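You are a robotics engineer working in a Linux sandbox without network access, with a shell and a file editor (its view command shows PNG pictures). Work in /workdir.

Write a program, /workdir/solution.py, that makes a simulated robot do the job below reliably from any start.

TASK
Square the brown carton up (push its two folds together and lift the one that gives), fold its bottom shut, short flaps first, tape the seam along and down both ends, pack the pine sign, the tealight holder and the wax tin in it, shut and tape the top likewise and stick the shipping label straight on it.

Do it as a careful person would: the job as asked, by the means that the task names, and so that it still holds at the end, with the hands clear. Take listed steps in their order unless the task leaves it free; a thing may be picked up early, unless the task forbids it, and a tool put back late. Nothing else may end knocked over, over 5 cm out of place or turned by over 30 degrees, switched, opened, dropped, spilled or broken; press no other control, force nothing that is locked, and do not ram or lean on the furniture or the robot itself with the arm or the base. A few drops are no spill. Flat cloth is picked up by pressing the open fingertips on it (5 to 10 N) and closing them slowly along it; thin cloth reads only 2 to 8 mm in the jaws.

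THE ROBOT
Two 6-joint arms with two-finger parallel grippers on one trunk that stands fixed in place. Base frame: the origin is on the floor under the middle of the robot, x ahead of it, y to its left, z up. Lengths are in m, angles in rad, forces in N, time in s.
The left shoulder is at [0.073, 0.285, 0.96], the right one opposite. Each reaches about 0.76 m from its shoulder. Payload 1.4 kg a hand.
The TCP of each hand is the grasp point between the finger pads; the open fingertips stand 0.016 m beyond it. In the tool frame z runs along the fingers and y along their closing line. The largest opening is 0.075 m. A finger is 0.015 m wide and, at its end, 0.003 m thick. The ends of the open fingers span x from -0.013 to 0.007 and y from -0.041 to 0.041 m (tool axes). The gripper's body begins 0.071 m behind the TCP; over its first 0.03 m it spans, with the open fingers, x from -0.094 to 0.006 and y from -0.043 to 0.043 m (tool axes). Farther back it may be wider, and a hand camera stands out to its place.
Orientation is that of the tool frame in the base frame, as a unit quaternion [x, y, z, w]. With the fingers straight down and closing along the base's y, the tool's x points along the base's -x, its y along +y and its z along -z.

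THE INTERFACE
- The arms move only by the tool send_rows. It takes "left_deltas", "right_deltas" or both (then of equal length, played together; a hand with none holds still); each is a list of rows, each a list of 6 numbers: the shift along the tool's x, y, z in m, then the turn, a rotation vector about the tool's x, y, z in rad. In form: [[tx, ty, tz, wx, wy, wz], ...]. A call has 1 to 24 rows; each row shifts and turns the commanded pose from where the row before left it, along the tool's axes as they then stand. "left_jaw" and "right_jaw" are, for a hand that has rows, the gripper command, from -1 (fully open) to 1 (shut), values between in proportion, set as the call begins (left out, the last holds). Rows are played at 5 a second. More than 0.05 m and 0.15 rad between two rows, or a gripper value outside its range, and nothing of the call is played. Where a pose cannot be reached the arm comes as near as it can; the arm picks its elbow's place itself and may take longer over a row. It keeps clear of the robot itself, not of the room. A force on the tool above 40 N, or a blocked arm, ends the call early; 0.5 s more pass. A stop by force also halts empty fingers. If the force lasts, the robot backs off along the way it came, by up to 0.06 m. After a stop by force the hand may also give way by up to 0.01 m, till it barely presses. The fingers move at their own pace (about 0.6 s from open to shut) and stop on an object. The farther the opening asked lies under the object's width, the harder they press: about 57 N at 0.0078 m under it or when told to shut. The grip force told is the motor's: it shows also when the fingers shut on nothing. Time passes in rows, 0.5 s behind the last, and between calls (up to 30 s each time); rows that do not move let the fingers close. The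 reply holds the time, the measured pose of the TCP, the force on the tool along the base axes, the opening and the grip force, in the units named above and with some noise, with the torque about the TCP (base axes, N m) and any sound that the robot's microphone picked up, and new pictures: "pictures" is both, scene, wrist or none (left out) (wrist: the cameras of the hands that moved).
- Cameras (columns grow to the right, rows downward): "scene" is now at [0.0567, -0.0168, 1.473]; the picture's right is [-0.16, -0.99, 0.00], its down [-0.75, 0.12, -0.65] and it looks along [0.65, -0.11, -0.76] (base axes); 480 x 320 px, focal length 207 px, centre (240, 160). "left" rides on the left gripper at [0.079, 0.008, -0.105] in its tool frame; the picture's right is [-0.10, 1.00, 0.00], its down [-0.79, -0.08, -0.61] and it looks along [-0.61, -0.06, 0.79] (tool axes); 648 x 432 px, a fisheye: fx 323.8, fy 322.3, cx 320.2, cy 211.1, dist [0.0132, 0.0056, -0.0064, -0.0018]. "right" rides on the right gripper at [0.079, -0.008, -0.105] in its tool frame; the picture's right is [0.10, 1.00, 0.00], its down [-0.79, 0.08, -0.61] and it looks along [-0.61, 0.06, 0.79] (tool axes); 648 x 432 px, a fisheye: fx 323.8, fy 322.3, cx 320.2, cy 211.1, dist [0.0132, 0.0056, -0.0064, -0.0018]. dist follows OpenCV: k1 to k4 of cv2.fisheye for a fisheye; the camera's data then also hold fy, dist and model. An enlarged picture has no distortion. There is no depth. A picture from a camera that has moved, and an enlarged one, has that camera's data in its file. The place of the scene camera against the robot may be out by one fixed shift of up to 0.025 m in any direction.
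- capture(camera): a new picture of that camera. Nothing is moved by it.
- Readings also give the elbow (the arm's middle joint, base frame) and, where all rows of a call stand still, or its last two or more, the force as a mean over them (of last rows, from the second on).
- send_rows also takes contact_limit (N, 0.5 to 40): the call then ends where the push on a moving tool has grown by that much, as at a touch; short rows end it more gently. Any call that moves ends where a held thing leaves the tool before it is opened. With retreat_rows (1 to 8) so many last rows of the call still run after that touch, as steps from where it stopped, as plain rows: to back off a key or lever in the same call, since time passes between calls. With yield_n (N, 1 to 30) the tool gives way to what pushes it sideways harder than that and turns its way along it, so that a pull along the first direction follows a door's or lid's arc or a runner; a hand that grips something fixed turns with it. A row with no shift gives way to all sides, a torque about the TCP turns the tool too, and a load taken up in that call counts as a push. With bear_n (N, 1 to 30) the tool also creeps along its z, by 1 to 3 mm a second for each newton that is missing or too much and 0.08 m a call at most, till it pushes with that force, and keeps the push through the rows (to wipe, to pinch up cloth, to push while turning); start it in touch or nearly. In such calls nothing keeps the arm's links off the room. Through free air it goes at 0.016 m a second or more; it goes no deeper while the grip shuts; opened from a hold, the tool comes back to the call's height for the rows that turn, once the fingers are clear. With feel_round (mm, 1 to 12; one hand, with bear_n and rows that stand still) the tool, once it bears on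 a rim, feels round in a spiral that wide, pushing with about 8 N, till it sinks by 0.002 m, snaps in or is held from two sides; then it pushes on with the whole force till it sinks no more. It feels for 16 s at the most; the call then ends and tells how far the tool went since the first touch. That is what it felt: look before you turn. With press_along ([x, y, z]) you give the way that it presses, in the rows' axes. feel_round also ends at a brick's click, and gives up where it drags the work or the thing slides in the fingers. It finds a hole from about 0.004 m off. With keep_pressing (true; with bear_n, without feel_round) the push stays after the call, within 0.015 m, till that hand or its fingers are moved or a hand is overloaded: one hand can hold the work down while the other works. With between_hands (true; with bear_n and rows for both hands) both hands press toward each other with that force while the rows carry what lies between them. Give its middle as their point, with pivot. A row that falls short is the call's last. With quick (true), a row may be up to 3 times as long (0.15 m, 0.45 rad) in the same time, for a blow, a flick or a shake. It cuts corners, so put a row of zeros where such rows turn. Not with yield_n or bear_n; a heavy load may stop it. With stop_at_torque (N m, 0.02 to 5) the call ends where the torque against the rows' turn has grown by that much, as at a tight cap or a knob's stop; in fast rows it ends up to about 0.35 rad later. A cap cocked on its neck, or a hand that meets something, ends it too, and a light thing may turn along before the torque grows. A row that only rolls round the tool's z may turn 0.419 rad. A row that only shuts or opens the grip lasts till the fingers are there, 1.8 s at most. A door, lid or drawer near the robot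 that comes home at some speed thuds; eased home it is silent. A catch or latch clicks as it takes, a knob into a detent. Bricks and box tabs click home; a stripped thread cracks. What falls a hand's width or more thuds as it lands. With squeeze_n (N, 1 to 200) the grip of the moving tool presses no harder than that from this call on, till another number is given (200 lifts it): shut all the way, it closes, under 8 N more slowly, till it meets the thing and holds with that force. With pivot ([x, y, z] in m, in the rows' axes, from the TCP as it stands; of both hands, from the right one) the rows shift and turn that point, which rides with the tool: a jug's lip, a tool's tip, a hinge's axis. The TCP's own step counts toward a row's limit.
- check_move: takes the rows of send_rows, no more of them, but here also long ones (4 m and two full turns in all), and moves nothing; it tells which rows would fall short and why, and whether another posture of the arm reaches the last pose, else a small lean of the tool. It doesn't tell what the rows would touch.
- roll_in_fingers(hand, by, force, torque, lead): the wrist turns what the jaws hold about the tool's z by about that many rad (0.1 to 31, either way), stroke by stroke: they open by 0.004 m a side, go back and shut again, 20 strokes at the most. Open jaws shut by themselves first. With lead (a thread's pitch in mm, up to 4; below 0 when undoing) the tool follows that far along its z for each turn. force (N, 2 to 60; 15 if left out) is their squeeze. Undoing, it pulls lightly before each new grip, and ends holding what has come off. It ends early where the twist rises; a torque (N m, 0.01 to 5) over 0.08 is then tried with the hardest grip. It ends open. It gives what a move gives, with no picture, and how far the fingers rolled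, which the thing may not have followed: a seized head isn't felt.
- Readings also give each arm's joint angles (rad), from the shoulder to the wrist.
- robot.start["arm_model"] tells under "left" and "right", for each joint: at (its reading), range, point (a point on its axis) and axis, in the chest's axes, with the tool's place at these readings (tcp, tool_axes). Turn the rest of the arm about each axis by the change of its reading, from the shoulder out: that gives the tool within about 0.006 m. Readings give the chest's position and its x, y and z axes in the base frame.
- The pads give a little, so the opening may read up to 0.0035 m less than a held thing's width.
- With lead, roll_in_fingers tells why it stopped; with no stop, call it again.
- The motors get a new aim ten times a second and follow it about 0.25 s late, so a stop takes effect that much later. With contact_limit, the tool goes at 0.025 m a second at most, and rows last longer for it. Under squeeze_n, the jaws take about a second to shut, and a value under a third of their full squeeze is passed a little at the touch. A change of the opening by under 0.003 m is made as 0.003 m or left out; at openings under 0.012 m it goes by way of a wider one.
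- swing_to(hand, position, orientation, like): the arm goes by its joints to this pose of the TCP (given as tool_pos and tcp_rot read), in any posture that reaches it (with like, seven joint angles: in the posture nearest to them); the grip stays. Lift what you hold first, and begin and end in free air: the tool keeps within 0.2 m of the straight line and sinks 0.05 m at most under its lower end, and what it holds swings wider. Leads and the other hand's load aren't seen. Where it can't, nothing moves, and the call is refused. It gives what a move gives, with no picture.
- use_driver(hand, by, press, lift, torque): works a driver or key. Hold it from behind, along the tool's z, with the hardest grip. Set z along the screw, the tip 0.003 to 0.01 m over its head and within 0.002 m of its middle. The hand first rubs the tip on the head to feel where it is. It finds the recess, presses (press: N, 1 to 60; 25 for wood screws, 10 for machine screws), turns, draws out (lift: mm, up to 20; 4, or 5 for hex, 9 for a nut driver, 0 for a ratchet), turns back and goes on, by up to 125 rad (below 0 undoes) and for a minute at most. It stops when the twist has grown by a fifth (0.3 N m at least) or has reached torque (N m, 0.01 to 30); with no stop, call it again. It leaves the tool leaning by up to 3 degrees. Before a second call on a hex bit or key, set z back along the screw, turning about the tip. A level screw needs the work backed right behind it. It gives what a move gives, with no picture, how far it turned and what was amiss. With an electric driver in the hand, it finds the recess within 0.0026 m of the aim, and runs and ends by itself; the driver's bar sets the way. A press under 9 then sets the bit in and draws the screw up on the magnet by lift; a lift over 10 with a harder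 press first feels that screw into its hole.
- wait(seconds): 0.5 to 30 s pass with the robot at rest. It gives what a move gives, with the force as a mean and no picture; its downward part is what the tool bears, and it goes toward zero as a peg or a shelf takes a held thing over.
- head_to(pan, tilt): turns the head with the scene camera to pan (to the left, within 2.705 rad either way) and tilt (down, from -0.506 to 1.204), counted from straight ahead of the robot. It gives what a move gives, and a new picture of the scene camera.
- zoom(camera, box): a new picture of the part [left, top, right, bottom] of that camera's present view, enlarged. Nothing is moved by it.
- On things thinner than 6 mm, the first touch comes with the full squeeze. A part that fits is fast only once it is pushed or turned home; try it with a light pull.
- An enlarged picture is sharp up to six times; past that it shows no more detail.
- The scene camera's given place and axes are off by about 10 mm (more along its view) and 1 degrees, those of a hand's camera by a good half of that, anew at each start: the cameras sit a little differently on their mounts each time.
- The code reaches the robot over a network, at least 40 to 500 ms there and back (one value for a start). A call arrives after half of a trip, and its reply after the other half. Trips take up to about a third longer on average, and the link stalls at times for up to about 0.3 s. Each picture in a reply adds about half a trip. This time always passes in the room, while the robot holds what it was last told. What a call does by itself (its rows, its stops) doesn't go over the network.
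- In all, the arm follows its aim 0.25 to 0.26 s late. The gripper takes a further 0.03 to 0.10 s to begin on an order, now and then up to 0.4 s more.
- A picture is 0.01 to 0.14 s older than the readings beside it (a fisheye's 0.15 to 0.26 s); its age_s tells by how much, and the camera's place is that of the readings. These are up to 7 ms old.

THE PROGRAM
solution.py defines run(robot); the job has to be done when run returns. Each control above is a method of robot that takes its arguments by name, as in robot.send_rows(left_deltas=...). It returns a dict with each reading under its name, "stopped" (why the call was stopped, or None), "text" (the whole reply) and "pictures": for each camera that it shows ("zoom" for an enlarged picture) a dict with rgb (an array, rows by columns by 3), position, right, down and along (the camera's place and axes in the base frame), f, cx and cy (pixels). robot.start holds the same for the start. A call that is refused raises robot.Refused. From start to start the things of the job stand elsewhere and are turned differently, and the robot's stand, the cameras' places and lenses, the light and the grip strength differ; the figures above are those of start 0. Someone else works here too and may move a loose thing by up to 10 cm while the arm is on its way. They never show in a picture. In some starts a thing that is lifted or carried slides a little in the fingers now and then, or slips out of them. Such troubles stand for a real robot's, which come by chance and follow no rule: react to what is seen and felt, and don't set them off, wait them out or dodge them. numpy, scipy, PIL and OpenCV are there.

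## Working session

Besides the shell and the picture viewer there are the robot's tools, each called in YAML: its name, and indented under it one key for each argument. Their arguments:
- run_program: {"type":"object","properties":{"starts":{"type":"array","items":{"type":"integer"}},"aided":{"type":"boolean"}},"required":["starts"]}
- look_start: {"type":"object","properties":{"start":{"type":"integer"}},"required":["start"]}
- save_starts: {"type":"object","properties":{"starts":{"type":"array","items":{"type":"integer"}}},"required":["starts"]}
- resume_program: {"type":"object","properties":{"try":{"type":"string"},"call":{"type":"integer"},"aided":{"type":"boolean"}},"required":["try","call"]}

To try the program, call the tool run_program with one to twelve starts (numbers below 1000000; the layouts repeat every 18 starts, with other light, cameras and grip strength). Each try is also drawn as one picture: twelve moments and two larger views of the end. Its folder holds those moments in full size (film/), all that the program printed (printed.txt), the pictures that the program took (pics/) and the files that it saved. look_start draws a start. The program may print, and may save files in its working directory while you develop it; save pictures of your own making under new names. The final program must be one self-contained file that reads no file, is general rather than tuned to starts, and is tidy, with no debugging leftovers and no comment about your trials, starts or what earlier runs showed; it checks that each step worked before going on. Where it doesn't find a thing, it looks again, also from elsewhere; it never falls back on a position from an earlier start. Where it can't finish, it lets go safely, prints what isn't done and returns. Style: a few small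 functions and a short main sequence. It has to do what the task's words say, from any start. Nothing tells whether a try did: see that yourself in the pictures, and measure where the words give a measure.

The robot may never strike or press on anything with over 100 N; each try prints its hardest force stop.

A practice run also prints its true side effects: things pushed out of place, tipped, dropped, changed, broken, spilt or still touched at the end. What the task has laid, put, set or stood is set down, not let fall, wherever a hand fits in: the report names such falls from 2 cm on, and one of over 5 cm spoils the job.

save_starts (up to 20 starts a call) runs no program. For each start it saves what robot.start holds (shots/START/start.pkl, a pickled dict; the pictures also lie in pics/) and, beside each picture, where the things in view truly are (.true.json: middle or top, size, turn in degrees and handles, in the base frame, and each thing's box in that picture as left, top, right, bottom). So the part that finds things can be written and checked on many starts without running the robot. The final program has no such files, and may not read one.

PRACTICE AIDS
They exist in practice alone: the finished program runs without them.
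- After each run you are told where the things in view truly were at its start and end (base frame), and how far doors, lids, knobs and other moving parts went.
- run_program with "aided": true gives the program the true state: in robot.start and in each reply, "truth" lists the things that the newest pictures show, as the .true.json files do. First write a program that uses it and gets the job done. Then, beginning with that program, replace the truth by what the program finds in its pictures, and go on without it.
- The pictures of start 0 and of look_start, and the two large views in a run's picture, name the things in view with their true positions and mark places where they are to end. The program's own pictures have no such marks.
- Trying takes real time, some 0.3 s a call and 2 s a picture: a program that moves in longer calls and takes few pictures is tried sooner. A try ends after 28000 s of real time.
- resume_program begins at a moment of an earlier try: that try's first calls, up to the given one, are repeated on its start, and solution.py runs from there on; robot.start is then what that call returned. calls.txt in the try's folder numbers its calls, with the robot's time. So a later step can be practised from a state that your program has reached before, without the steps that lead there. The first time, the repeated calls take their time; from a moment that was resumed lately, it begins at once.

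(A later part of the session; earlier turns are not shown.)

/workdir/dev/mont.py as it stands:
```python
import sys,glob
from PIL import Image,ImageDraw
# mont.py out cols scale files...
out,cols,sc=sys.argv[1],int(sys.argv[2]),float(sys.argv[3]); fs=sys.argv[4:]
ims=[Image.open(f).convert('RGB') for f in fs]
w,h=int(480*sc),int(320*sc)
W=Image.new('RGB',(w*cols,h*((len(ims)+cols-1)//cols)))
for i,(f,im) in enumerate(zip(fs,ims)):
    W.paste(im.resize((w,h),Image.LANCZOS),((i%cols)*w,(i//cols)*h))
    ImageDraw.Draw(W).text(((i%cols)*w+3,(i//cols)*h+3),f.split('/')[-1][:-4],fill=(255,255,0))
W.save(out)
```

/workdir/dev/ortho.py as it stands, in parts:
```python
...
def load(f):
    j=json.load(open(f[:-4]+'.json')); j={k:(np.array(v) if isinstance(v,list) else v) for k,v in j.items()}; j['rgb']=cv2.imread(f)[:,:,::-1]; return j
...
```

View /workdir/pics/a.png

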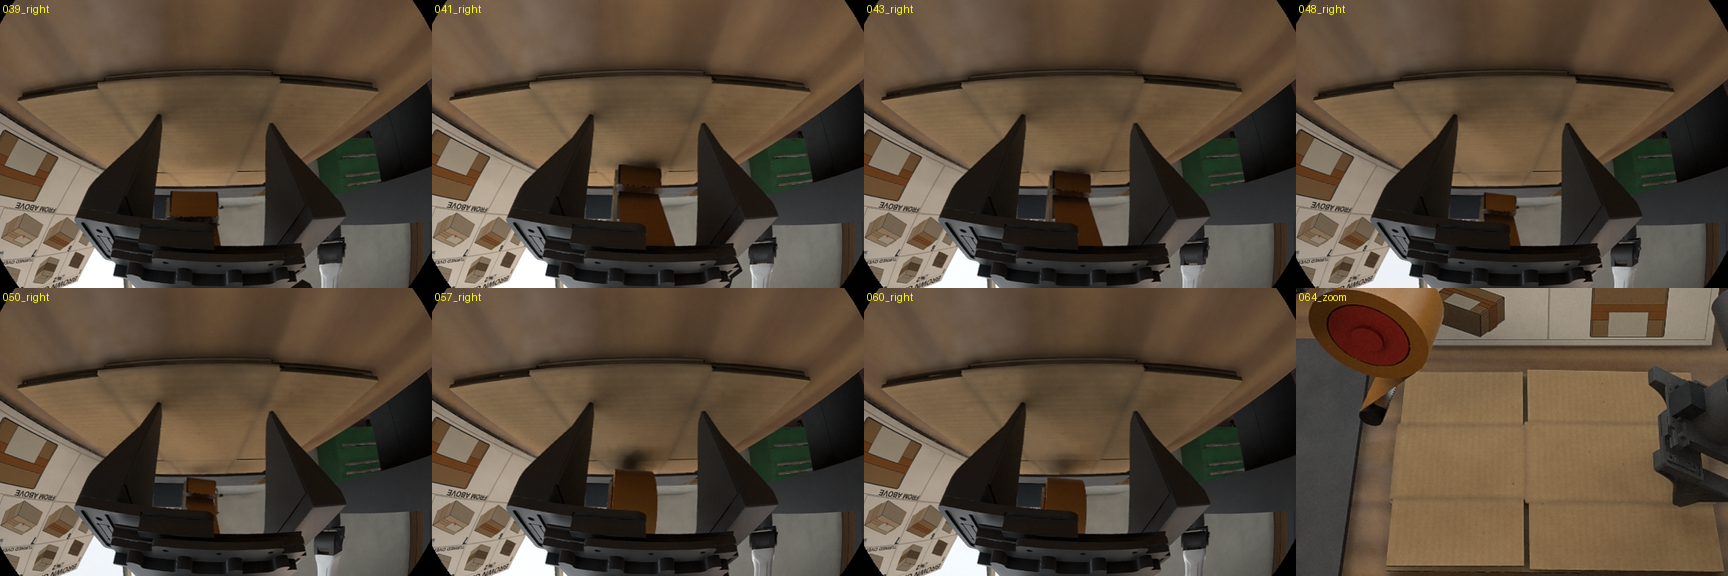

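```bash
cd /workdir; ls; ls dev; cat dev/lib0.py dev/lib1.py
```

```text
dev
pics
runs
shots
solution.py
start0
tab.py
e1.py
e10.py
e11.py
e2.py
e3.py
e4.py
e5.py
e6.py
e7.py
e8.py
e9.py
fitj.py
kin.py
last.sh
lib0.py
lib1.py
mont.py
ortho.py
p.sh
s1.py
import numpy as np
from scipy.spatial.transform import Rotation as Rot
np.set_printoptions(precision=4,suppress=True,linewidth=160)
SIDE={'left':1.0,'right':-1.0}
def unit(v):
    v=np.asarray(v,float); return v/np.linalg.norm(v)
def frame(z,x):
    z=unit(z); x=np.asarray(x,float); x=unit(x-z*(x@z))
    return np.column_stack([x,np.cross(z,x),z])
def rot(axis,deg): return Rot.from_rotvec(unit(axis)*np.radians(deg)).as_matrix()
def joints(hand,p,R):
    """(yaw, shoulder, elbow, pitch, wrist yaw, roll), margin"""
    w=p-0.1662*R[:,2]-0.044*R[:,0]-np.array([0.06,0.3*SIDE[hand],0.96])
    yaw=np.arctan2(w[1],w[0]); Rz=rot([0,0,1],np.degrees(yaw)); Rl=Rz.T@R
    z=Rl[:,2]; side=np.arcsin(np.clip(z[1],-1,1)); pitch=np.arctan2(-z[2],z[0])
    r=np.hypot(w[0],w[1])-0.02-0.074*np.cos(pitch); h=w[2]+0.074*np.sin(pitch)
    a,b=0.264,np.hypot(0.245,0.06); d=np.hypot(r,h)
    c=(a*a+d*d-b*b)/(2*a*d); up=np.arctan2(h,r)+np.arccos(np.clip(c,-1,1))
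    fore=np.arctan2(h-a*np.sin(up),r-a*np.cos(up))-np.arctan2(0.06,0.245)
    q2=np.pi/2-up; q3=-fore-q2+np.pi/2; q4=pitch+fore
    x0=np.array([-np.sin(pitch),0,-np.cos(pitch)]); y0=np.cross(z,x0)
    roll=np.arctan2(Rl[:,0]@y0,Rl[:,0]@x0)
    q=np.array([yaw,q2,q3,q4,side,roll])
    m=min((a+b-d)*10,2.5-abs(yaw),q2+1.536,2.059-q2,q3-0.035,3.054-q3,1.536-abs(q4),1.536-abs(side),2.059-abs(roll))
    return q,m
DOWN=frame([0,0,-1],[-1,0,0])
def tool_pose(hand,q):
    yaw,q2,q3,q4,side,roll=q
    fore=np.pi/2-q2-q3; pitch=q4-fore
    r=0.02+0.264*np.sin(q2)+0.245*np.cos(fore)-0.06*np.sin(fore)+0.074*np.cos(pitch)
    h=0.264*np.cos(q2)+0.245*np.sin(fore)+0.06*np.cos(fore)-0.074*np.sin(pitch)
    z=np.array([np.cos(pitch)*np.cos(side),np.sin(side),-np.sin(pitch)*np.cos(side)])
    x0=np.array([-np.sin(pitch),0,-np.cos(pitch)]); x=x0*np.cos(roll)+np.cross(z,x0)*np.sin(roll)
    Rz=rot([0,0,1],np.degrees(yaw)); R=Rz@frame(z,x)
    return np.array([0.06,0.3*SIDE[hand],0.96])+Rz@[r,0,h]+R@[0.044,0,0.1662],R
DRAG=np.array([0.005,0.016,0.019,0.02,0.018,0.013])
STIFF=np.array([80,80,80,10,10,10.])
def jacobian(h,q,at=(0,0,0)):
    p,R=tool_pose(h,q); J=np.zeros((3,6))
    for i in range(6):
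        p1,R1=tool_pose(h,q+1e-4*np.eye(6)[i]); J[:,i]=(p1+R1@at-p-R@at)/1e-4
    return J
class Rig:
    def __init__(s,robot):
        s.r=robot; s.last=robot.start; s.cmd={h:s.pose(h) for h in SIDE}; s.aim=dict(s.cmd); s.lead={h:np.zeros(6) for h in SIDE}
        s.log=[]; s.load={h:None for h in SIDE}; s.push={h:np.zeros(3) for h in SIDE}; s.at={h:np.array([-0.003,0,0.014]) for h in SIDE}
    def pose(s,h):
        return np.array(s.last[h+'_tool_pos']),Rot.from_quat(s.last[h+'_tcp_rot']).as_matrix()
    def swing(s,h,p,R):
        s.last=s.r.swing_to(hand=h,position=[float(v) for v in p],orientation=[float(v) for v in Rot.from_matrix(R).as_quat()])
        s.cmd[h]=s.aim[h]=(np.array(p,float),R); s.lead[h]=np.zeros(6)
    def rows(s,h,way,n):
        out=[]; p,R=s.aim[h]; cp,cR=s.cmd[h]; q=joints(h,p,R)[0]; lead=s.lead[h]; F=s.push[h]
        for (p1,R1,*F1),k in zip(way,n):
            w=Rot.from_matrix(R.T@R1).as_rotvec(); p0,R0,F0=p,R,F; F1=np.array(F1[0],float) if F1 else np.zeros(3)
            for i in range(1,k+1):
                p=p0+(p1-p0)*i/k; R=R0@Rot.from_rotvec(w*i/k).as_matrix()
                qn,m=joints(h,p,R)
                if m<0: print('OUT OF REACH',h,p,qn,m)
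                lead=np.clip(lead+8*(qn-q),-DRAG,DRAG); q=qn
                F=F0+(F1-F0)*i/k
                pn,Rn=tool_pose(h,q+lead+(jacobian(h,q,s.at[h]).T@F/STIFF if F.any() else 0)+(jacobian(h,q,s.load[h][1])[2]*s.load[h][0]/STIFF if s.load[h] else 0))
                d=cR.T@(pn-cp); t=Rot.from_matrix(cR.T@Rn).as_rotvec()
                f=min(1,0.049/max(np.linalg.norm(d),1e-9),0.148/max(np.linalg.norm(t),1e-9))
                cp,cR=cp+cR@d*f,cR@Rot.from_rotvec(t*f).as_matrix()
                out.append(([*(d*f),*(t*f)],(cp,cR),(p,R),lead,F))
        return out
    def go(s,left=None,right=None,step=0.03,turn=0.1,jaw=None,rest=0,**kw):
        ways={h:(w if isinstance(w,list) else [w]) for h,w in(('left',left),('right',right)) if w is not None}
        n=[]
        for i in range(len(next(iter(ways.values())))):
            k=1
            for h,w in ways.items():
                a=w[i-1] if i else s.aim[h]
                k=max(k,np.linalg.norm(np.array(w[i][0])-a[0])/step,Rot.from_matrix(a[1].T@w[i][1]).magnitude()/turn,np.linalg.norm((np.array(w[i][2]) if len(w[i])>2 else 0)-(s.push[h] if not i else np.array(a[2]) if len(a)>2 else np.zeros(3)))/2.5)
            n.append(int(np.ceil(k-1e-6)))
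        rows={h:s.rows(h,[(np.array(p,float),*R) for p,*R in w],n) for h,w in ways.items()}
        for h in rows: rows[h]+=[([0]*6,*rows[h][-1][1:])]*rest
        N=sum(n)+rest; pics=kw.pop('pictures',None)
        for i in range(0,N,24):
            a={h+'_deltas':[[float(v) for v in r[0]] for r in rows[h][i:i+24]] for h in rows}
            if jaw is not None: a.update({h+'_jaw':(jaw[h] if isinstance(jaw,dict) else jaw) for h in rows if not isinstance(jaw,dict) or h in jaw})
            if pics and i+24>=N: a['pictures']=pics
            s.last=s.r.send_rows(**a,**kw)
            for h in rows: _,s.cmd[h],s.aim[h],s.lead[h],s.push[h]=rows[h][i:i+24][-1]
            s.log.append({h:(s.cmd[h],s.aim[h],s.pose(h),s.last[h+'_force'],s.last[h+'_ft_torque']) for h in SIDE})
            extra=[l for l in s.last['text'].split('\n') if not l.startswith(('time','left_','right_','chest','head','left joints','right joints'))]
            if extra: print('TEXT',extra)
            if s.last['stopped']:
                print('STOP',s.last['stopped'])
                for h in rows: s.cmd[h]=s.aim[h]=s.pose(h); s.lead[h]=np.zeros(6); s.push[h]=np.zeros(3)
                break
        return s.last
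    def show(s,h,tag=''):
        p,R=s.pose(h); c,C=s.aim[h]
        print(tag,h[0],'t',s.last['time'],'pos',p.round(3),'err',np.round((p-c)*1000).astype(int),np.round(np.degrees(Rot.from_matrix(R@C.T).as_rotvec()),1),'F',np.round(s.last[h+'_force']).astype(int),'gap',s.last[h+'_finger_gap'])
def tip(p,R,at=(-0.003,0,0.016)):
    return np.array(p,float)-R@np.array(at),R
def project(pic,P):
    d=np.asarray(P,float)-pic['position']; x,y,z=d@pic['right'],d@pic['down'],d@pic['along']
    if pic.get('model')=='fisheye':
        r=np.hypot(x,y); t=np.arctan2(r,z); k=pic['dist']
        g=t*(1+k[0]*t**2+k[1]*t**4+k[2]*t**6+k[3]*t**8)/np.maximum(r,1e-9)
        return np.stack([pic['cx']+pic['f']*g*x,pic['cy']+pic['fy']*g*y],-1)
    return np.stack([pic['cx']+pic['f']*x/z,pic['cy']+pic.get('fy',pic['f'])*y/z],-1)
def zoom(robot,cam,pic,pt,half):
    u,v=project(pic,pt); H,W=pic['rgb'].shape[:2]
    u=np.clip(u,half*1.5,W-half*1.5); v=np.clip(v,half,H-half)
    return robot.zoom(camera=cam,box=[int(u-half*1.5),int(v-half),int(u+half*1.5),int(v+half)])
def tell(r,tag=''):
    out=[]
    for t in r.get('truth',[]):
        n=t['name']
        if n.startswith('brown carton') and 'now' in t: out.append('%s=%.1f'%(''.join(w[0] for w in n.split()[2:]),t['now']))
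        if n=='brown carton inside': out.insert(0,'in%s y%d'%(t['top'],t['yaw']))
    print('   TRUE',tag,' '.join(out))
CAMK={'left':np.column_stack([[-0.10,1,0],[-0.79,-0.08,-0.61],[-0.61,-0.06,0.79]]),'right':np.column_stack([[0.10,1,0],[-0.79,0.08,-0.61],[-0.61,0.06,0.79]])}
def look_pose(h,eye,target,xhint):
    al=unit(np.array(target)-eye); x=np.array(xhint,float); dn=unit(-(x-al*(x@al)))
    C=np.column_stack([np.cross(dn,al),dn,al]); u,_,v=np.linalg.svd(CAMK[h]); R=C@(u@v).T
    return np.array(eye)-R@[0.079,0.008*SIDE[h],-0.105],R

UP=np.array([0,0,1.])
def heading(deg): return np.array([np.cos(np.radians(deg)),np.sin(np.radians(deg)),0])
def gun_tcp(roller,G,beta,rev,L):
    n,t,a=G[:,0],-G[:,1],G[:,2]; b=np.radians(beta)
    z=np.cos(b)*n-np.sin(b)*a; y=t if rev else -t
    return roller-L*n-0.0335*t+0.002*z,np.column_stack([np.cross(y,z),y,z])
def upright(T,gam):
    g=np.radians(gam); n=-np.cos(g)*UP-np.sin(g)*T; t=np.cos(g)*T-np.sin(g)*UP
    return np.column_stack([n,-t,np.cross(t,n)])
def gun_true(t,G0):
    from scipy.optimize import least_squares
    c=np.array(t['centre']); d=np.array(t['handles'][0])-c
    def f(w):
        G=Rot.from_rotvec(w).as_matrix()@G0; n=G[:,0]
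        return [*((G@[-0.0935,-0.017,0]-d)/0.0005),(np.degrees(np.arccos(G[2,2]))-t['tilt'])/0.3,*(0.02*w),((np.degrees(np.arctan2(n[1],n[0]))-t['yaw']+180)%360-180)/0.5]
    G=Rot.from_rotvec(least_squares(f,np.zeros(3)).x).as_matrix()@G0
    return c+G@[0.1415,-0.0505,0],G
```

```bash
cd /workdir; cat dev/e6.py; echo ------; cat dev/e10.py; echo ------; cat dev/e11.py; cat dev/p.sh dev/last.sh
```

```text
def run(robot):
    g=Rig(robot)
    pic=robot.head_to(pan=0.0,tilt=1.0)['pictures']['scene']
    def look(tag=None):
        r=zoom(robot,'scene',pic,[0.40,0.0,0.80],80)
        th={t['name']:t for t in r['truth']}
        if tag is not None: tell(r,tag)
        return th['brown carton inside']
    Z=0.741; up=np.array([0,0,1.])
    g.swing('right',*tip([0.40,-0.22,0.88],DOWN))
    t=look('start'); Y=rot([0,0,1],t['yaw']+90); f,s=Y[:,0],Y[:,1]; c=np.array([*t['top'][:2],Z])+f*0.045
    A=c+0.105*s; C=c-0.255*s
    RL=Y@rot([0,1,0],-25)@rot([0,0,1],-90)@DOWN
    E=A-0.07*s-0.1255*f
    L=lambda d,z=0: tip(E+d*f+z*up,RL)
    g.swing('left',*L(-0.015,0.08))
    RR=Y@rot([1,0,0],30)@DOWN
    Q=lambda d,z=0: tip(C-d*s+z*up,RR)
    g.go(left=L(-0.015,0.03),right=Q(0.012,0.04),jaw=1,rest=3)
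    g.go(left=(*L(-0.015),-2*up),right=(*Q(0.012),-2*up),step=0.01,rest=2)
    g.go(left=L(-0.015,0.006),step=0.004,rest=1)
    r=g.go(left=L(0.006,0.006),step=0.004,rest=2)
    r=g.go(left=(*L(0.006,0.004),-10*up),step=0.004,rest=2); g.show('left')
    t=look('pinned'); c=np.array([*t['top'][:2],Z])+f*0.045
    def arc(a,rr=0.14,o=0.006):
        a=np.radians(a); return tip(c-0.105*s+rr*(-np.cos(a)*s+np.sin(a)*up)+o*(-np.sin(a)*s-np.cos(a)*up)+0.003*up,RR)
    u=unit(s-0.3*f)
    g.go(right=(*Q(0.0),-1*up+5*u),step=0.004,rest=1); g.show('right')
    for a in (12,24,40):
        g.go(right=(*arc(a,0.15),5*u),step=0.006,rest=2); g.show('right'); look(a)
    for a in (60,80,90):
        g.go(right=(*arc(a),1*s),step=0.008,rest=2); g.show('right'); look(a)
    for a in (75,60,45):
        g.go(right=arc(a),step=0.008,rest=2); g.show('right'); look(a)
    for a in (80,100,115):
        g.go(right=arc(a),step=0.008,rest=2); g.show('right'); look(a)
    for a in (100,85,70):
        g.go(right=arc(a),step=0.008,rest=2); g.show('right'); look(a)
    robot.wait(seconds=10); look('later')
------
UP=np.array([0,0,1.])
def heading(deg): return np.array([np.cos(np.radians(deg)),np.sin(np.radians(deg)),0])
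def gun_tcp(roller,G,beta,rev,L):
    n,t,a=G[:,0],-G[:,1],G[:,2]; b=np.radians(beta)
    z=np.cos(b)*n-np.sin(b)*a; y=t if rev else -t
    return roller-L*n-0.0335*t+0.002*z,np.column_stack([np.cross(y,z),y,z])
def upright(T,gam):
    g=np.radians(gam); n=-np.cos(g)*UP-np.sin(g)*T; t=np.cos(g)*T-np.sin(g)*UP
    return np.column_stack([n,-t,np.cross(t,n)])
def run(robot):
    g=Rig(robot)
    pic=robot.head_to(pan=0.2,tilt=1.0)['pictures']['scene']
    def look(pt=[0.42,0.2,0.82],half=80):
        r=zoom(robot,'scene',pic,pt,half)
        th={t['name']:t for t in r['truth']}
        print('  ',{k:{a:b for a,b in v.items() if a in('centre','yaw','tilt','foot_top_z','size')} for k,v in th.items() if 'tape' in k})
        return th
    def gun():
        t=look()['red tape gun']; G=rot(UP,t['yaw']); return np.array(t['centre'])+G@[0.1415,-0.0505,0],G
    g.swing('left',[0.33,0.36,0.97],DOWN)
    o,G=gun()
    nat=lambda o,G,h=0: gun_tcp(o+h*UP,G,75,False,0.215)
    rev=lambda o,G,h=0: gun_tcp(o+h*UP,G,75,True,0.195)
    g.go(left=[nat(o,G,0.08),nat(o,G)],jaw=-0.5,rest=2); g.show('left')
    g.go(left=nat(o,G),jaw=1,rest=5); g.show('left'); look()
    g.go(left=nat(o,G,0.035),step=0.01,rest=3); g.show('left'); look()
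    roll=o+G@[-0.1105,0.058,0]; G2=rot(UP,-78); o2=roll+[-0.095,0.0,0]-G2@[-0.1105,0.058,0]
    G1=rot(UP,-20); o1=roll+[-0.08,-0.02,0]-G1@[-0.1105,0.058,0]
    g.go(left=[nat(o1,G1,0.035),nat(o2,G2,0.035)],step=0.02,rest=2); g.show('left'); look()
    g.go(left=nat(o2,G2,-0.003),step=0.006,rest=2); g.show('left')
    g.go(left=nat(o2,G2),jaw=-0.5,rest=4); g.go(left=nat(o2,G2,0.1)); o,G=gun()
    g.swing('left',*rev(o,G,0.1))
    g.go(left=rev(o,G),step=0.015,rest=2); g.show('left')
    g.go(left=rev(o,G),jaw=1,rest=5); g.show('left'); look()
    g.go(left=rev(o,G,0.15),step=0.02,rest=3); g.show('left'); look()
    T=heading(75)
    U=lambda p,gam=10: gun_tcp(np.array(p),upright(T,gam),75,True,0.195)
    print(joints('left',*g.aim['left']),joints('left',*U([0.42,-0.1,0.85])))
    g.swing('left',*U([0.42,-0.05,0.85])); g.go(left=U([0.42,-0.05,0.85]),rest=3); g.show('left'); look([0.4,0,0.9],110)
------
def run(robot):
    g=Rig(robot)
    T=heading(80)
    p,R=gun_tcp(np.zeros(3),np.eye(3),75,True,0.195); grip=[p,R]
    U=lambda p,gam=10: (np.array(p)+upright(T,gam)@grip[0],upright(T,gam)@grip[1])
    g.at['left']=R.T@(-p); g.load['left']=(4.5,R.T@(np.array([-0.125,0.045,0])-p))
    g.swing('left',*U([0.43,-0.05,0.85]))
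    g.go(left=U([0.43,-0.06,0.82]),rest=3); g.show('left')
    RR=rot(UP,90)@rot([0,1,0],-35)@DOWN
    g.swing('right',*tip([0.43,-0.15,0.82],RR))
    g.go(right=(*tip([0.43,-0.15,0.752],RR),-8*UP),rest=2,step=0.015); g.show('right')
    def look(tag):
        r=robot.capture(camera='right'); p,R=g.pose('left')
        t=[v for v in r['truth'] if 'tape' in v['name']]
        if not t: t=[v for v in robot.capture(camera='scene')['truth'] if 'tape' in v['name']]
        o,G=gun_true(t[0],R@grip[1].T)
        print(tag,'roller',o.round(3),'axis',G[:,2].round(2),'n',G[:,0].round(2),'F',g.last['left_force'],[v['name'] for v in t])
        return G.T@(p-o),G.T@R
    grip[:]=look('calib'); print(grip)
    P=np.array([0.43,-0.07,0.762])
    g.go(left=U(P+0.02*UP),rest=2); look('above')
    g.go(left=(*U(P),-5*UP),step=0.005,rest=4); look('down')
    for d in (0.03,0.08,0.13):
        g.go(left=(*U(P+d*T),-5*UP),step=0.006,rest=2); look(d)
    g.go(left=U(P+0.13*T+0.03*UP),step=0.008,rest=2); look('up')
    g.go(left=U(P+0.17*T+0.02*UP),step=0.008,rest=2); look('on')
    for gam in (-10,-25,-40):
        g.go(left=U(P+0.175*T+0.02*UP,gam),step=0.008,turn=0.05,rest=2); look(gam)
    g.go(left=U(P+0.20*T+0.04*UP,-40),step=0.008,rest=2); look('away')
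    g.go(left=U(P+0.23*T+0.10*UP,20),step=0.015,rest=2); look('away')
    pic=robot.head_to(pan=0,tilt=1.0)['pictures']['scene']; zoom(robot,'scene',pic,[0.43,0.0,0.76],50)
cd /workdir; cat $(ls -d runs/* | tail -1)/printed.txt | cut -c1-${1:-220}
# usage: last.sh cols scale [glob]
cd /workdir; d=$(ls -d runs/* | tail -1); echo $d; python3 dev/mont.py pics/a.png ${1:-4} ${2:-0.8} $d/pics/${3:-*zoom.png}
```

View /workdir/start0/pics/000_scene.png

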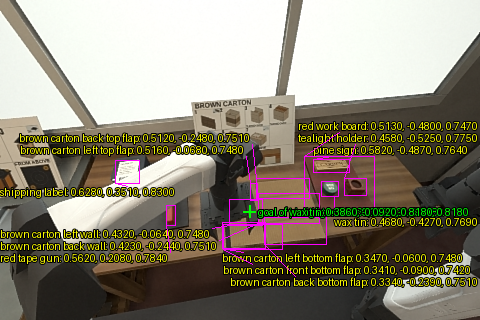

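```bash
cd /workdir; ls shots/1 shots/1/pics; python3 -c "
import json
for t in json.load(open('shots/1/pics/000_scene.true.json')) if isinstance(json.load(open('shots/1/pics/000_scene.true.json')),list) else json.load(open('shots/1/pics/000_scene.true.json')).items(): print(t)
"; ls runs; ls pics; cat runs/021_start1/printed.txt | cut -c1-250
```

```text
shots/1:
pics
start.pkl

shots/1/pics:
000_left.json
000_left.png
000_left.true.json
000_right.json
000_right.png
000_right.true.json
000_scene.json
000_scene.png
000_scene.true.json
('time_s', 0.0)
('things', [{'name': 'pine sign', 'centre': [0.591, -0.479, 0.764], 'size': [0.14, 0.05, 0.019], 'yaw': -143.0, 'tilt': 0, 'foot_top_z': [0.755, 0.774], 'box': [355, 128, 397, 162]}, {'name': 'brown carton inside', 'top': [0.385, 0.045, 0.818], 'size': [0.198, 0.138], 'yaw': -90.0}, {'name': 'tealight holder', 'centre': [0.481, -0.409, 0.775], 'size': [0.052, 0.052, 0.04], 'yaw': -149.0, 'tilt': 0, 'foot_top_z': [0.755, 0.795], 'box': [352, 157, 380, 181]}, {'name': 'wax tin', 'centre': [0.562, -0.354, 0.769], 'size': [0.056, 0.056, 0.028], 'yaw': -145.0, 'tilt': 0, 'foot_top_z': [0.755, 0.783], 'box': [333, 142, 352, 159]}, {'name': 'shipping label', 'centre': [0.505, 0.407, 0.83], 'size': [0.076, 0.114, 0.0], 'yaw': -90.0, 'tilt': 0, 'foot_top_z': [0.829, 0.831], 'box': [98, 145, 130, 170]}, {'name': 'brown carton left bottom flap', 'centre': [0.345, 0.075, 0.748], 'handles': [[0.315, 0.051, 0.749]], 'moves': 'turns', 'axis': [0.0, -1.0, 0.03], 'pivot': [0.383, 0.075, 0.748], 'now': 0.0, 'shut_open': [90.0, 0.0], 'box': [195, 199, 242, 224]}, {'name': 'brown carton front bottom flap', 'centre': [0.341, 0.045, 0.742], 'handles': [[0.311, 0.079, 0.742]], 'moves': 'turns', 'axis': [0.0, 1.0, 0.0], 'pivot': [0.379, 0.045, 0.742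], 'now': 0.0, 'shut_open': [90.0, 0.0], 'box': [195, 202, 262, 226]}, {'name': 'brown carton left wall', 'centre': [0.43, 0.075, 0.748], 'moves': 'turns', 'axis': [-1.0, 0.0, 0.0], 'pivot': [0.43, 0.0, 0.749], 'now': 2.0, 'shut_open': [90.0, 0.0], 'box': [196, 174, 243, 201]}, {'name': 'red tape gun', 'centre': [0.434, 0.267, 0.784], 'size': [0.307, 0.125, 0.058], 'yaw': 0.0, 'tilt': 0, 'foot_top_z': [0.755, 0.813], 'handles': [[0.34, 0.25, 0.784]], 'box': [139, 149, 172, 230]}, {'name': 'brown carton left top flap', 'centre': [0.515, 0.075, 0.748], 'handles': [[0.545, 0.075, 0.748]], 'moves': 'turns', 'axis': [0.0, 1.0, -0.03], 'pivot': [0.477, 0.075, 0.748], 'now': 0.0, 'shut_open': [90.0, 0.0], 'box': [200, 156, 242, 175]}, {'name': 'brown carton back bottom flap', 'centre': [0.341, -0.105, 0.751], 'handles': [[0.311, -0.139, 0.751]], 'moves': 'turns', 'axis': [0.0, -1.0, 0.0], 'pivot': [0.379, -0.105, 0.751], 'now': 0.0, 'shut_open': [90.0, 0.0], 'box': [244, 200, 312, 224]}, {'name': 'brown carton front top flap', 'centre': [0.519, 0.045, 0.742], 'handles': [[0.549, 0.045, 0.742]], 'moves': 'turns', 'axis': [0.0, -1.0, 0.0], 'pivot': [0.481, 0.045, 0.742], 'now': 0.0, 'shut_open': [90.0, 0.0]}, {'name': 'brown carton back wall', 'centre': [0.43, -0.105, 0.751], 'moves': 'turns', 'axis': [-1.0, 0.0, 0.0], 'pivot': [0.43, -0.21, 0.749], 'now': 178.0, 'shut_open': [90.0, 0.0], 'box': [242, 173, 309, 201]}, {'name': 'brown carton right bottom flap', 'centre': [0.345, -0.135, 0.744], 'handles': [[0.315, -0.111, 0.744]], 'moves': 'turns', 'axis': [0.0, 1.0, -0.03], 'pivot': [0.383, -0.135, 0.744], 'now': -0.0, 'shut_open': [90.0, 0.0]}, {'name': 'black work board', 'centre': [0.44, 0.335, 0.747], 'size': [0.28, 0.33, 0.015], 'yaw': -90.0, 'tilt': 0, 'foot_top_z': [0.74,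 0.755], 'box': [81, 144, 186, 236]}, {'name': 'brown carton right wall', 'centre': [0.43, -0.135, 0.744], 'moves': 'turns', 'axis': [-1.0, 0.0, 0.0], 'pivot': [0.43, -0.06, 0.743], 'now': 2.0, 'shut_open': [90.0, 0.0]}])
002_start1
003_start1
004_start1
005_start1
006_start1
007_start1
008_start1
009_start0
010_start0
011_start10
012_start3
013_start10
014_start1
015_start10
016_start1
017_start1
018_start4
019_start1
020_start1
021_start1
a.png
all_scene.png
b.png
 l t 33.5 pos [ 0.431 -0.058  1.02 ] err [-1  2  3] [-0.4 -0.1  0. ] F [ 0  3 -2] gap 0.0218
 r t 36.9 pos [ 0.414 -0.172  0.766] err [-16 -11   3] [-2.5  4.1 -1. ] F [-3 -3 18] gap 0.0744
calib roller [ 0.435 -0.031  0.815] axis [-0.99  0.15  0.03] n [-0.05 -0.1  -0.99] F [-0.1, 0.5, -0.9] ['red tape gun']
[array([-0.1993,  0.0415,  0.0044]), array([[ 0.9733,  0.0622,  0.2208],
       [ 0.0615, -0.9981,  0.01  ],
       [ 0.221 ,  0.0039, -0.9753]])]
above roller [ 0.444 -0.058  0.804] axis [-0.98  0.18 -0.04] n [ 0.   -0.18 -0.98] F [-1.2, 5.8, 7.1] ['red tape gun']
down roller [ 0.437 -0.058  0.8  ] axis [-0.99  0.12  0.01] n [-0.04 -0.2  -0.98] F [-3.8, 8.7, 10.9] ['red tape gun']
0.03 roller [ 0.421 -0.038  0.766] axis [-0.98  0.16  0.09] n [-0.11 -0.18 -0.98] F [3.4, -6.9, -0.5] ['red tape gun']
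0.08 roller [ 0.423 -0.005  0.767] axis [-0.97  0.23  0.09] n [-0.13 -0.2  -0.97] F [3.9, -7.3, -0.2] ['red tape gun']
0.13 roller [0.434 0.049 0.767] axis [-0.97  0.23  0.09] n [-0.13 -0.19 -0.97] F [4.3, -6.4, -0.9] ['red tape gun']
up roller [0.429 0.055 0.791] axis [-0.97  0.22  0.11] n [-0.15 -0.17 -0.97] F [-0.5, -1.7, -10.1] ['red tape gun']
on roller [0.437 0.092 0.783] axis [-0.97  0.22  0.11] n [-0.15 -0.18 -0.97] F [7.5, -5.4, -4.8] ['red tape gun']
-10 roller [0.442 0.097 0.786] axis [-0.98  0.17  0.09] n [-0.06  0.17 -0.98] F [-5.1, 7.3, -4.1] ['red tape gun']
-25 roller [0.444 0.096 0.78 ] axis [-0.98  0.16  0.09] n [-0.01  0.41 -0.91] F [-4.4, 7.7, -2.7] ['red tape gun']
-40 roller [0.448 0.096 0.781] axis [-0.99  0.14  0.07] n [ 0.04  0.63 -0.77] F [-3.5, 8.9, -0.9] ['red tape gun']
away roller [0.45  0.118 0.792] axis [-0.98  0.15  0.09] n [ 0.03  0.64 -0.77] F [3.6, -7.7, -8.6] ['red tape gun']
away roller [0.445 0.151 0.864] axis [-0.97  0.21  0.11] n [-0.18 -0.36 -0.92] F [1.2, -0.7, -10.5] ['red tape gun']
```

```bash
cd /workdir; ls runs/021_start1/pics runs/021_start1 runs/019_start1/pics; cat runs/019_start1/calls.txt | cut -c1-150; python3 dev/mont.py pics/a.png 3 0.8 runs/021_start1/pics/*right.png
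```

```text
runs/019_start1/pics:
000_left.json
000_left.png
000_right.json
000_right.png
000_scene.json
000_scene.png
001_scene.json
001_scene.png
003_zoom.json
003_zoom.png
007_zoom.json
007_zoom.png
009_zoom.json
009_zoom.png
012_zoom.json
012_zoom.png
017_zoom.json
017_zoom.png
022_zoom.json
022_zoom.png
024_zoom.json
024_zoom.png
028_zoom.json
028_zoom.png

runs/021_start1:
calls.txt
film
film.png
pics
printed.txt
solution.py

runs/021_start1/pics:
034_right.json
034_right.png
036_right.json
036_right.png
039_right.json
039_right.png
041_right.json
041_right.png
043_right.json
043_right.png
046_right.json
046_right.png
048_right.json
048_right.png
050_right.json
050_right.png
053_right.json
053_right.png
055_right.json
055_right.png
057_right.json
057_right.png
060_right.json
060_right.png
062_right.json
062_right.png
063_scene.json
063_scene.png
064_zoom.json
064_zoom.png
1 1.2 s head_to
2 2.5 s swing_to
3 2.5 s zoom
4 5.3 s send_rows
5 7.3 s send_rows
6 7.3 s zoom
7 9.3 s send_rows
8 9.3 s zoom
9 13.5 s send_rows
10 13.6 s zoom
11 16.0 s send_rows
12 17.5 s send_rows
13 18.9 s send_rows
14 18.9 s zoom
15 20.7 s swing_to
16 23.1 s send_rows
17 25.2 s send_rows
18 25.3 s zoom
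19 28.1 s send_rows
20 28.1 s zoom
21 29.8 s swing_to
22 31.2 s send_rows
23 31.2 s zoom
```

View /workdir/pics/a.png

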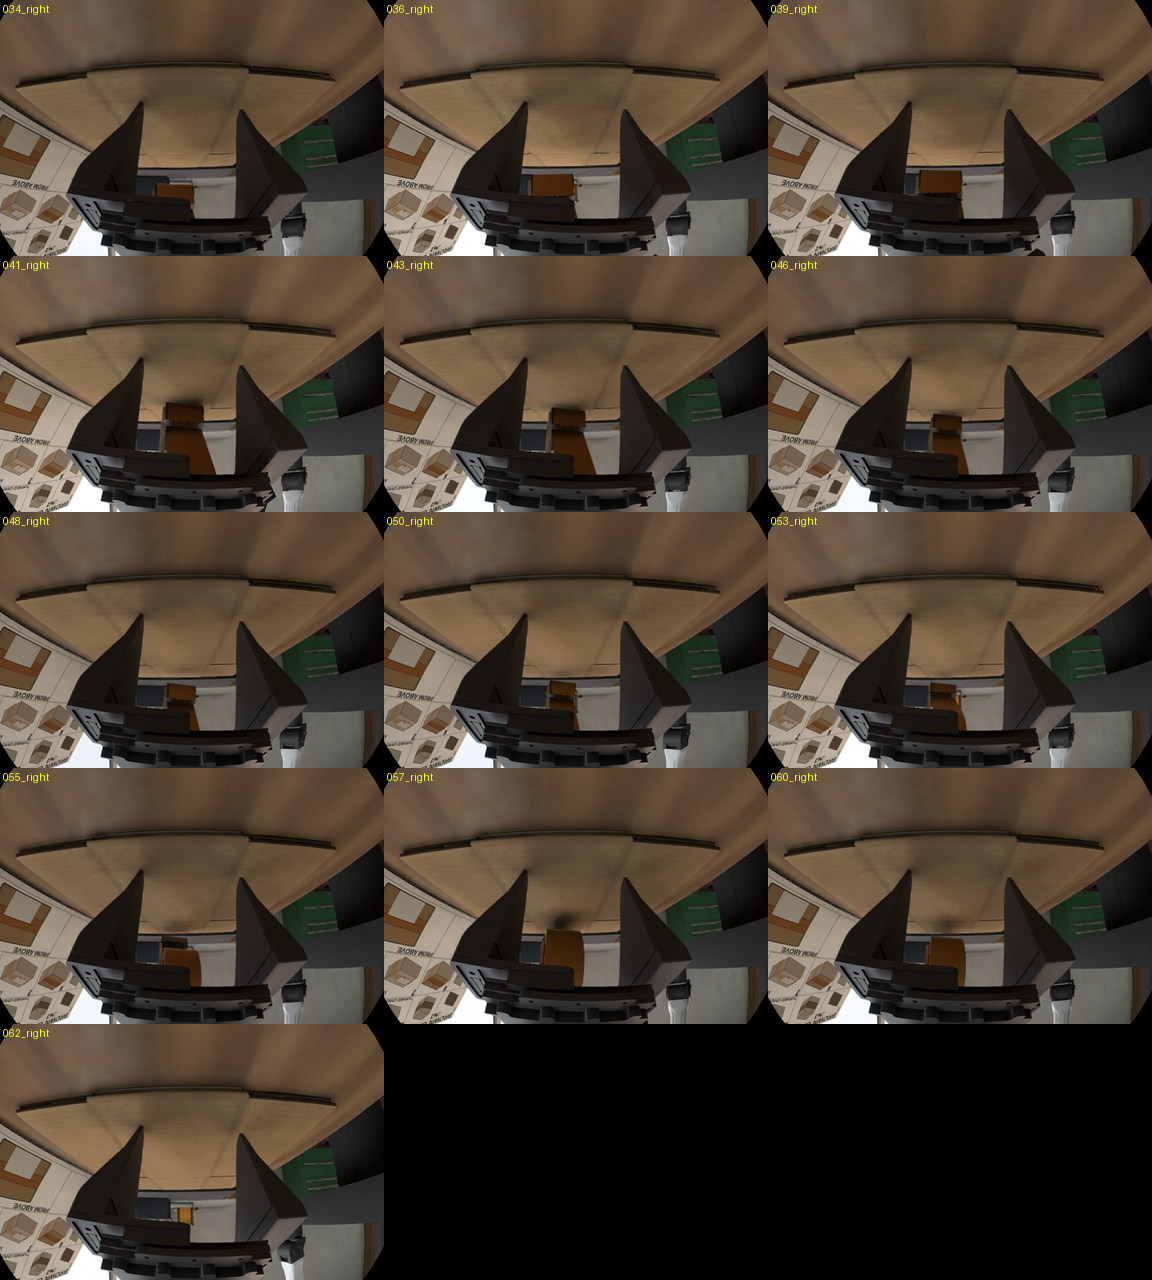

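```bash
cd /workdir; for d in runs/0{02,03,16,17}*; do echo $d; ls $d/pics | grep png | tr '\n' ' '; echo; done; cat dev/e8.py dev/e9.py
```

```text
runs/002_start1
000_left.png 000_right.png 000_scene.png 
runs/003_start1
000_left.png 000_right.png 000_scene.png 003_scene.png 004_zoom.png 005_zoom.png 006_zoom.png 007_zoom.png 008_zoom.png 009_zoom.png 010_zoom.png 011_zoom.png 012_zoom.png 
runs/016_start1
000_left.png 000_right.png 000_scene.png 001_scene.png 003_zoom.png 012_zoom.png 016_zoom.png 018_zoom.png 020_zoom.png 023_zoom.png 025_zoom.png 027_zoom.png 030_zoom.png 032_zoom.png 034_zoom.png 037_zoom.png 039_zoom.png 041_zoom.png 044_zoom.png 046_zoom.png 048_zoom.png 051_zoom.png 
runs/017_start1
000_left.png 000_right.png 000_scene.png 002_left.png 003_zoom.png 004_zoom.png 
def look_pose(eye,target,xhint):
    al=unit(np.array(target)-eye); x=np.array(xhint,float); dn=unit(-(x-al*(x@al))); 
    C=np.column_stack([np.cross(dn,al),dn,al])
    K=np.column_stack([[-0.10,1,0],[-0.79,-0.08,-0.61],[-0.61,-0.06,0.79]]); u,_,v=np.linalg.svd(K); K=u@v
    R=C@K.T; return np.array(eye)-R@[0.079,0.008,-0.105],R
def run(robot):
    g=Rig(robot)
    for eye,tg,pts in [([0.47,0.23,0.99],[0.56,0.23,0.79],[([0.56,0.23,0.81],55),([0.44,0.26,0.81],110)]),
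                   ([0.47,0.08,0.93],[0.56,0.22,0.79],[([0.56,0.22,0.79],70)]),
                   ([0.50,0.33,0.98],[0.57,0.24,0.79],[([0.56,0.24,0.79],55)]),
                   ([0.33,0.25,0.99],[0.40,0.25,0.79],[([0.38,0.25,0.79],100)])]:
        d=np.array(tg)-eye
        best=max((joints('left',*look_pose(np.array(eye),tg,[np.cos(a),np.sin(a),0]))[1]-0*abs(a),a) for a in np.radians(range(0,360,15)) if look_pose(np.array(eye),tg,[np.cos(a),np.sin(a),0])[0][2]>0.85)
        p,R=look_pose(np.array(eye),tg,[np.cos(best[1]),np.sin(best[1]),0]); print(best,p)
        g.swing('left',p+[0,0,0.02],R)
        r=g.go(left=(p,R),rest=3,pictures='wrist')
        for q,h in pts: zoom(robot,'left',r['pictures']['left'],q,h)
import pickle
def run(robot):
    g=Rig(robot)
    robot.head_to(pan=0.0,tilt=1.2)
    for p,R in [([0.40,-0.1,0.92],DOWN),([0.42,-0.2,0.90],rot([0,0,1],-70)@rot([0,1,0],-20)@DOWN)]:
        g.swing('right',p,R); robot.capture(camera='right')
    p,R=look_pose('left',np.array([0.42,0.22,1.02]),[0.1,-0.05,0.85],[0,0,1]); print(joints('left',p,R))
    for R in [rot([0,0,1],a)@DOWN for a in (-120,80)]:
        print(joints('left',np.array([0.40,0.1,0.95]),R))
        try: g.swing('left',[0.40,0.1,0.95],R); robot.capture(camera='left')
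        except robot.Refused as e: print(e)
    g.swing('right',[0.3,-0.45,0.98],DOWN)
    g.swing('left',[0.40,0.1,0.98],DOWN)
    out=[]
    for name,R in [('down',DOWN),('p45',rot([0,1,0],-45)@DOWN),('p25roll',rot([0,1,0],-25)@rot([0,0,1],90)@DOWN),('p25roll-',rot([0,1,0],-25)@rot([0,0,1],-90)@DOWN)]:
        for z in (0.76,0.86,0.96):
            for y in (0.0,0.1,0.2,0.3):
                p0,R0=g.cmd['left']; a=np.array([0.42,y,z]); rows=[[*(R0.T@(a-p0)),*Rot.from_matrix(R0.T@R).as_rotvec()]]+[[*(R.T@[-0.015,0,0]),0,0,0]]*22
                r=robot.check_move(left_deltas=[[float(v) for v in q] for q in rows])
                print(name,z,y,r['text'][:230].replace('\n',' | '))
```

```bash
cd /workdir; python3 dev/mont.py pics/a.png 2 1.0 runs/017_start1/pics/00[34]_zoom.png runs/017_start1/pics/002_left.png runs/019_start1/pics/028_zoom.png runs/021_start1/pics/064_zoom.png runs/019_start1/pics/024_zoom.png;  python3 dev/mont.py pics/b.png 3 0.9 runs/003_start1/pics/*zoom.png
```

```text
(no output)
```

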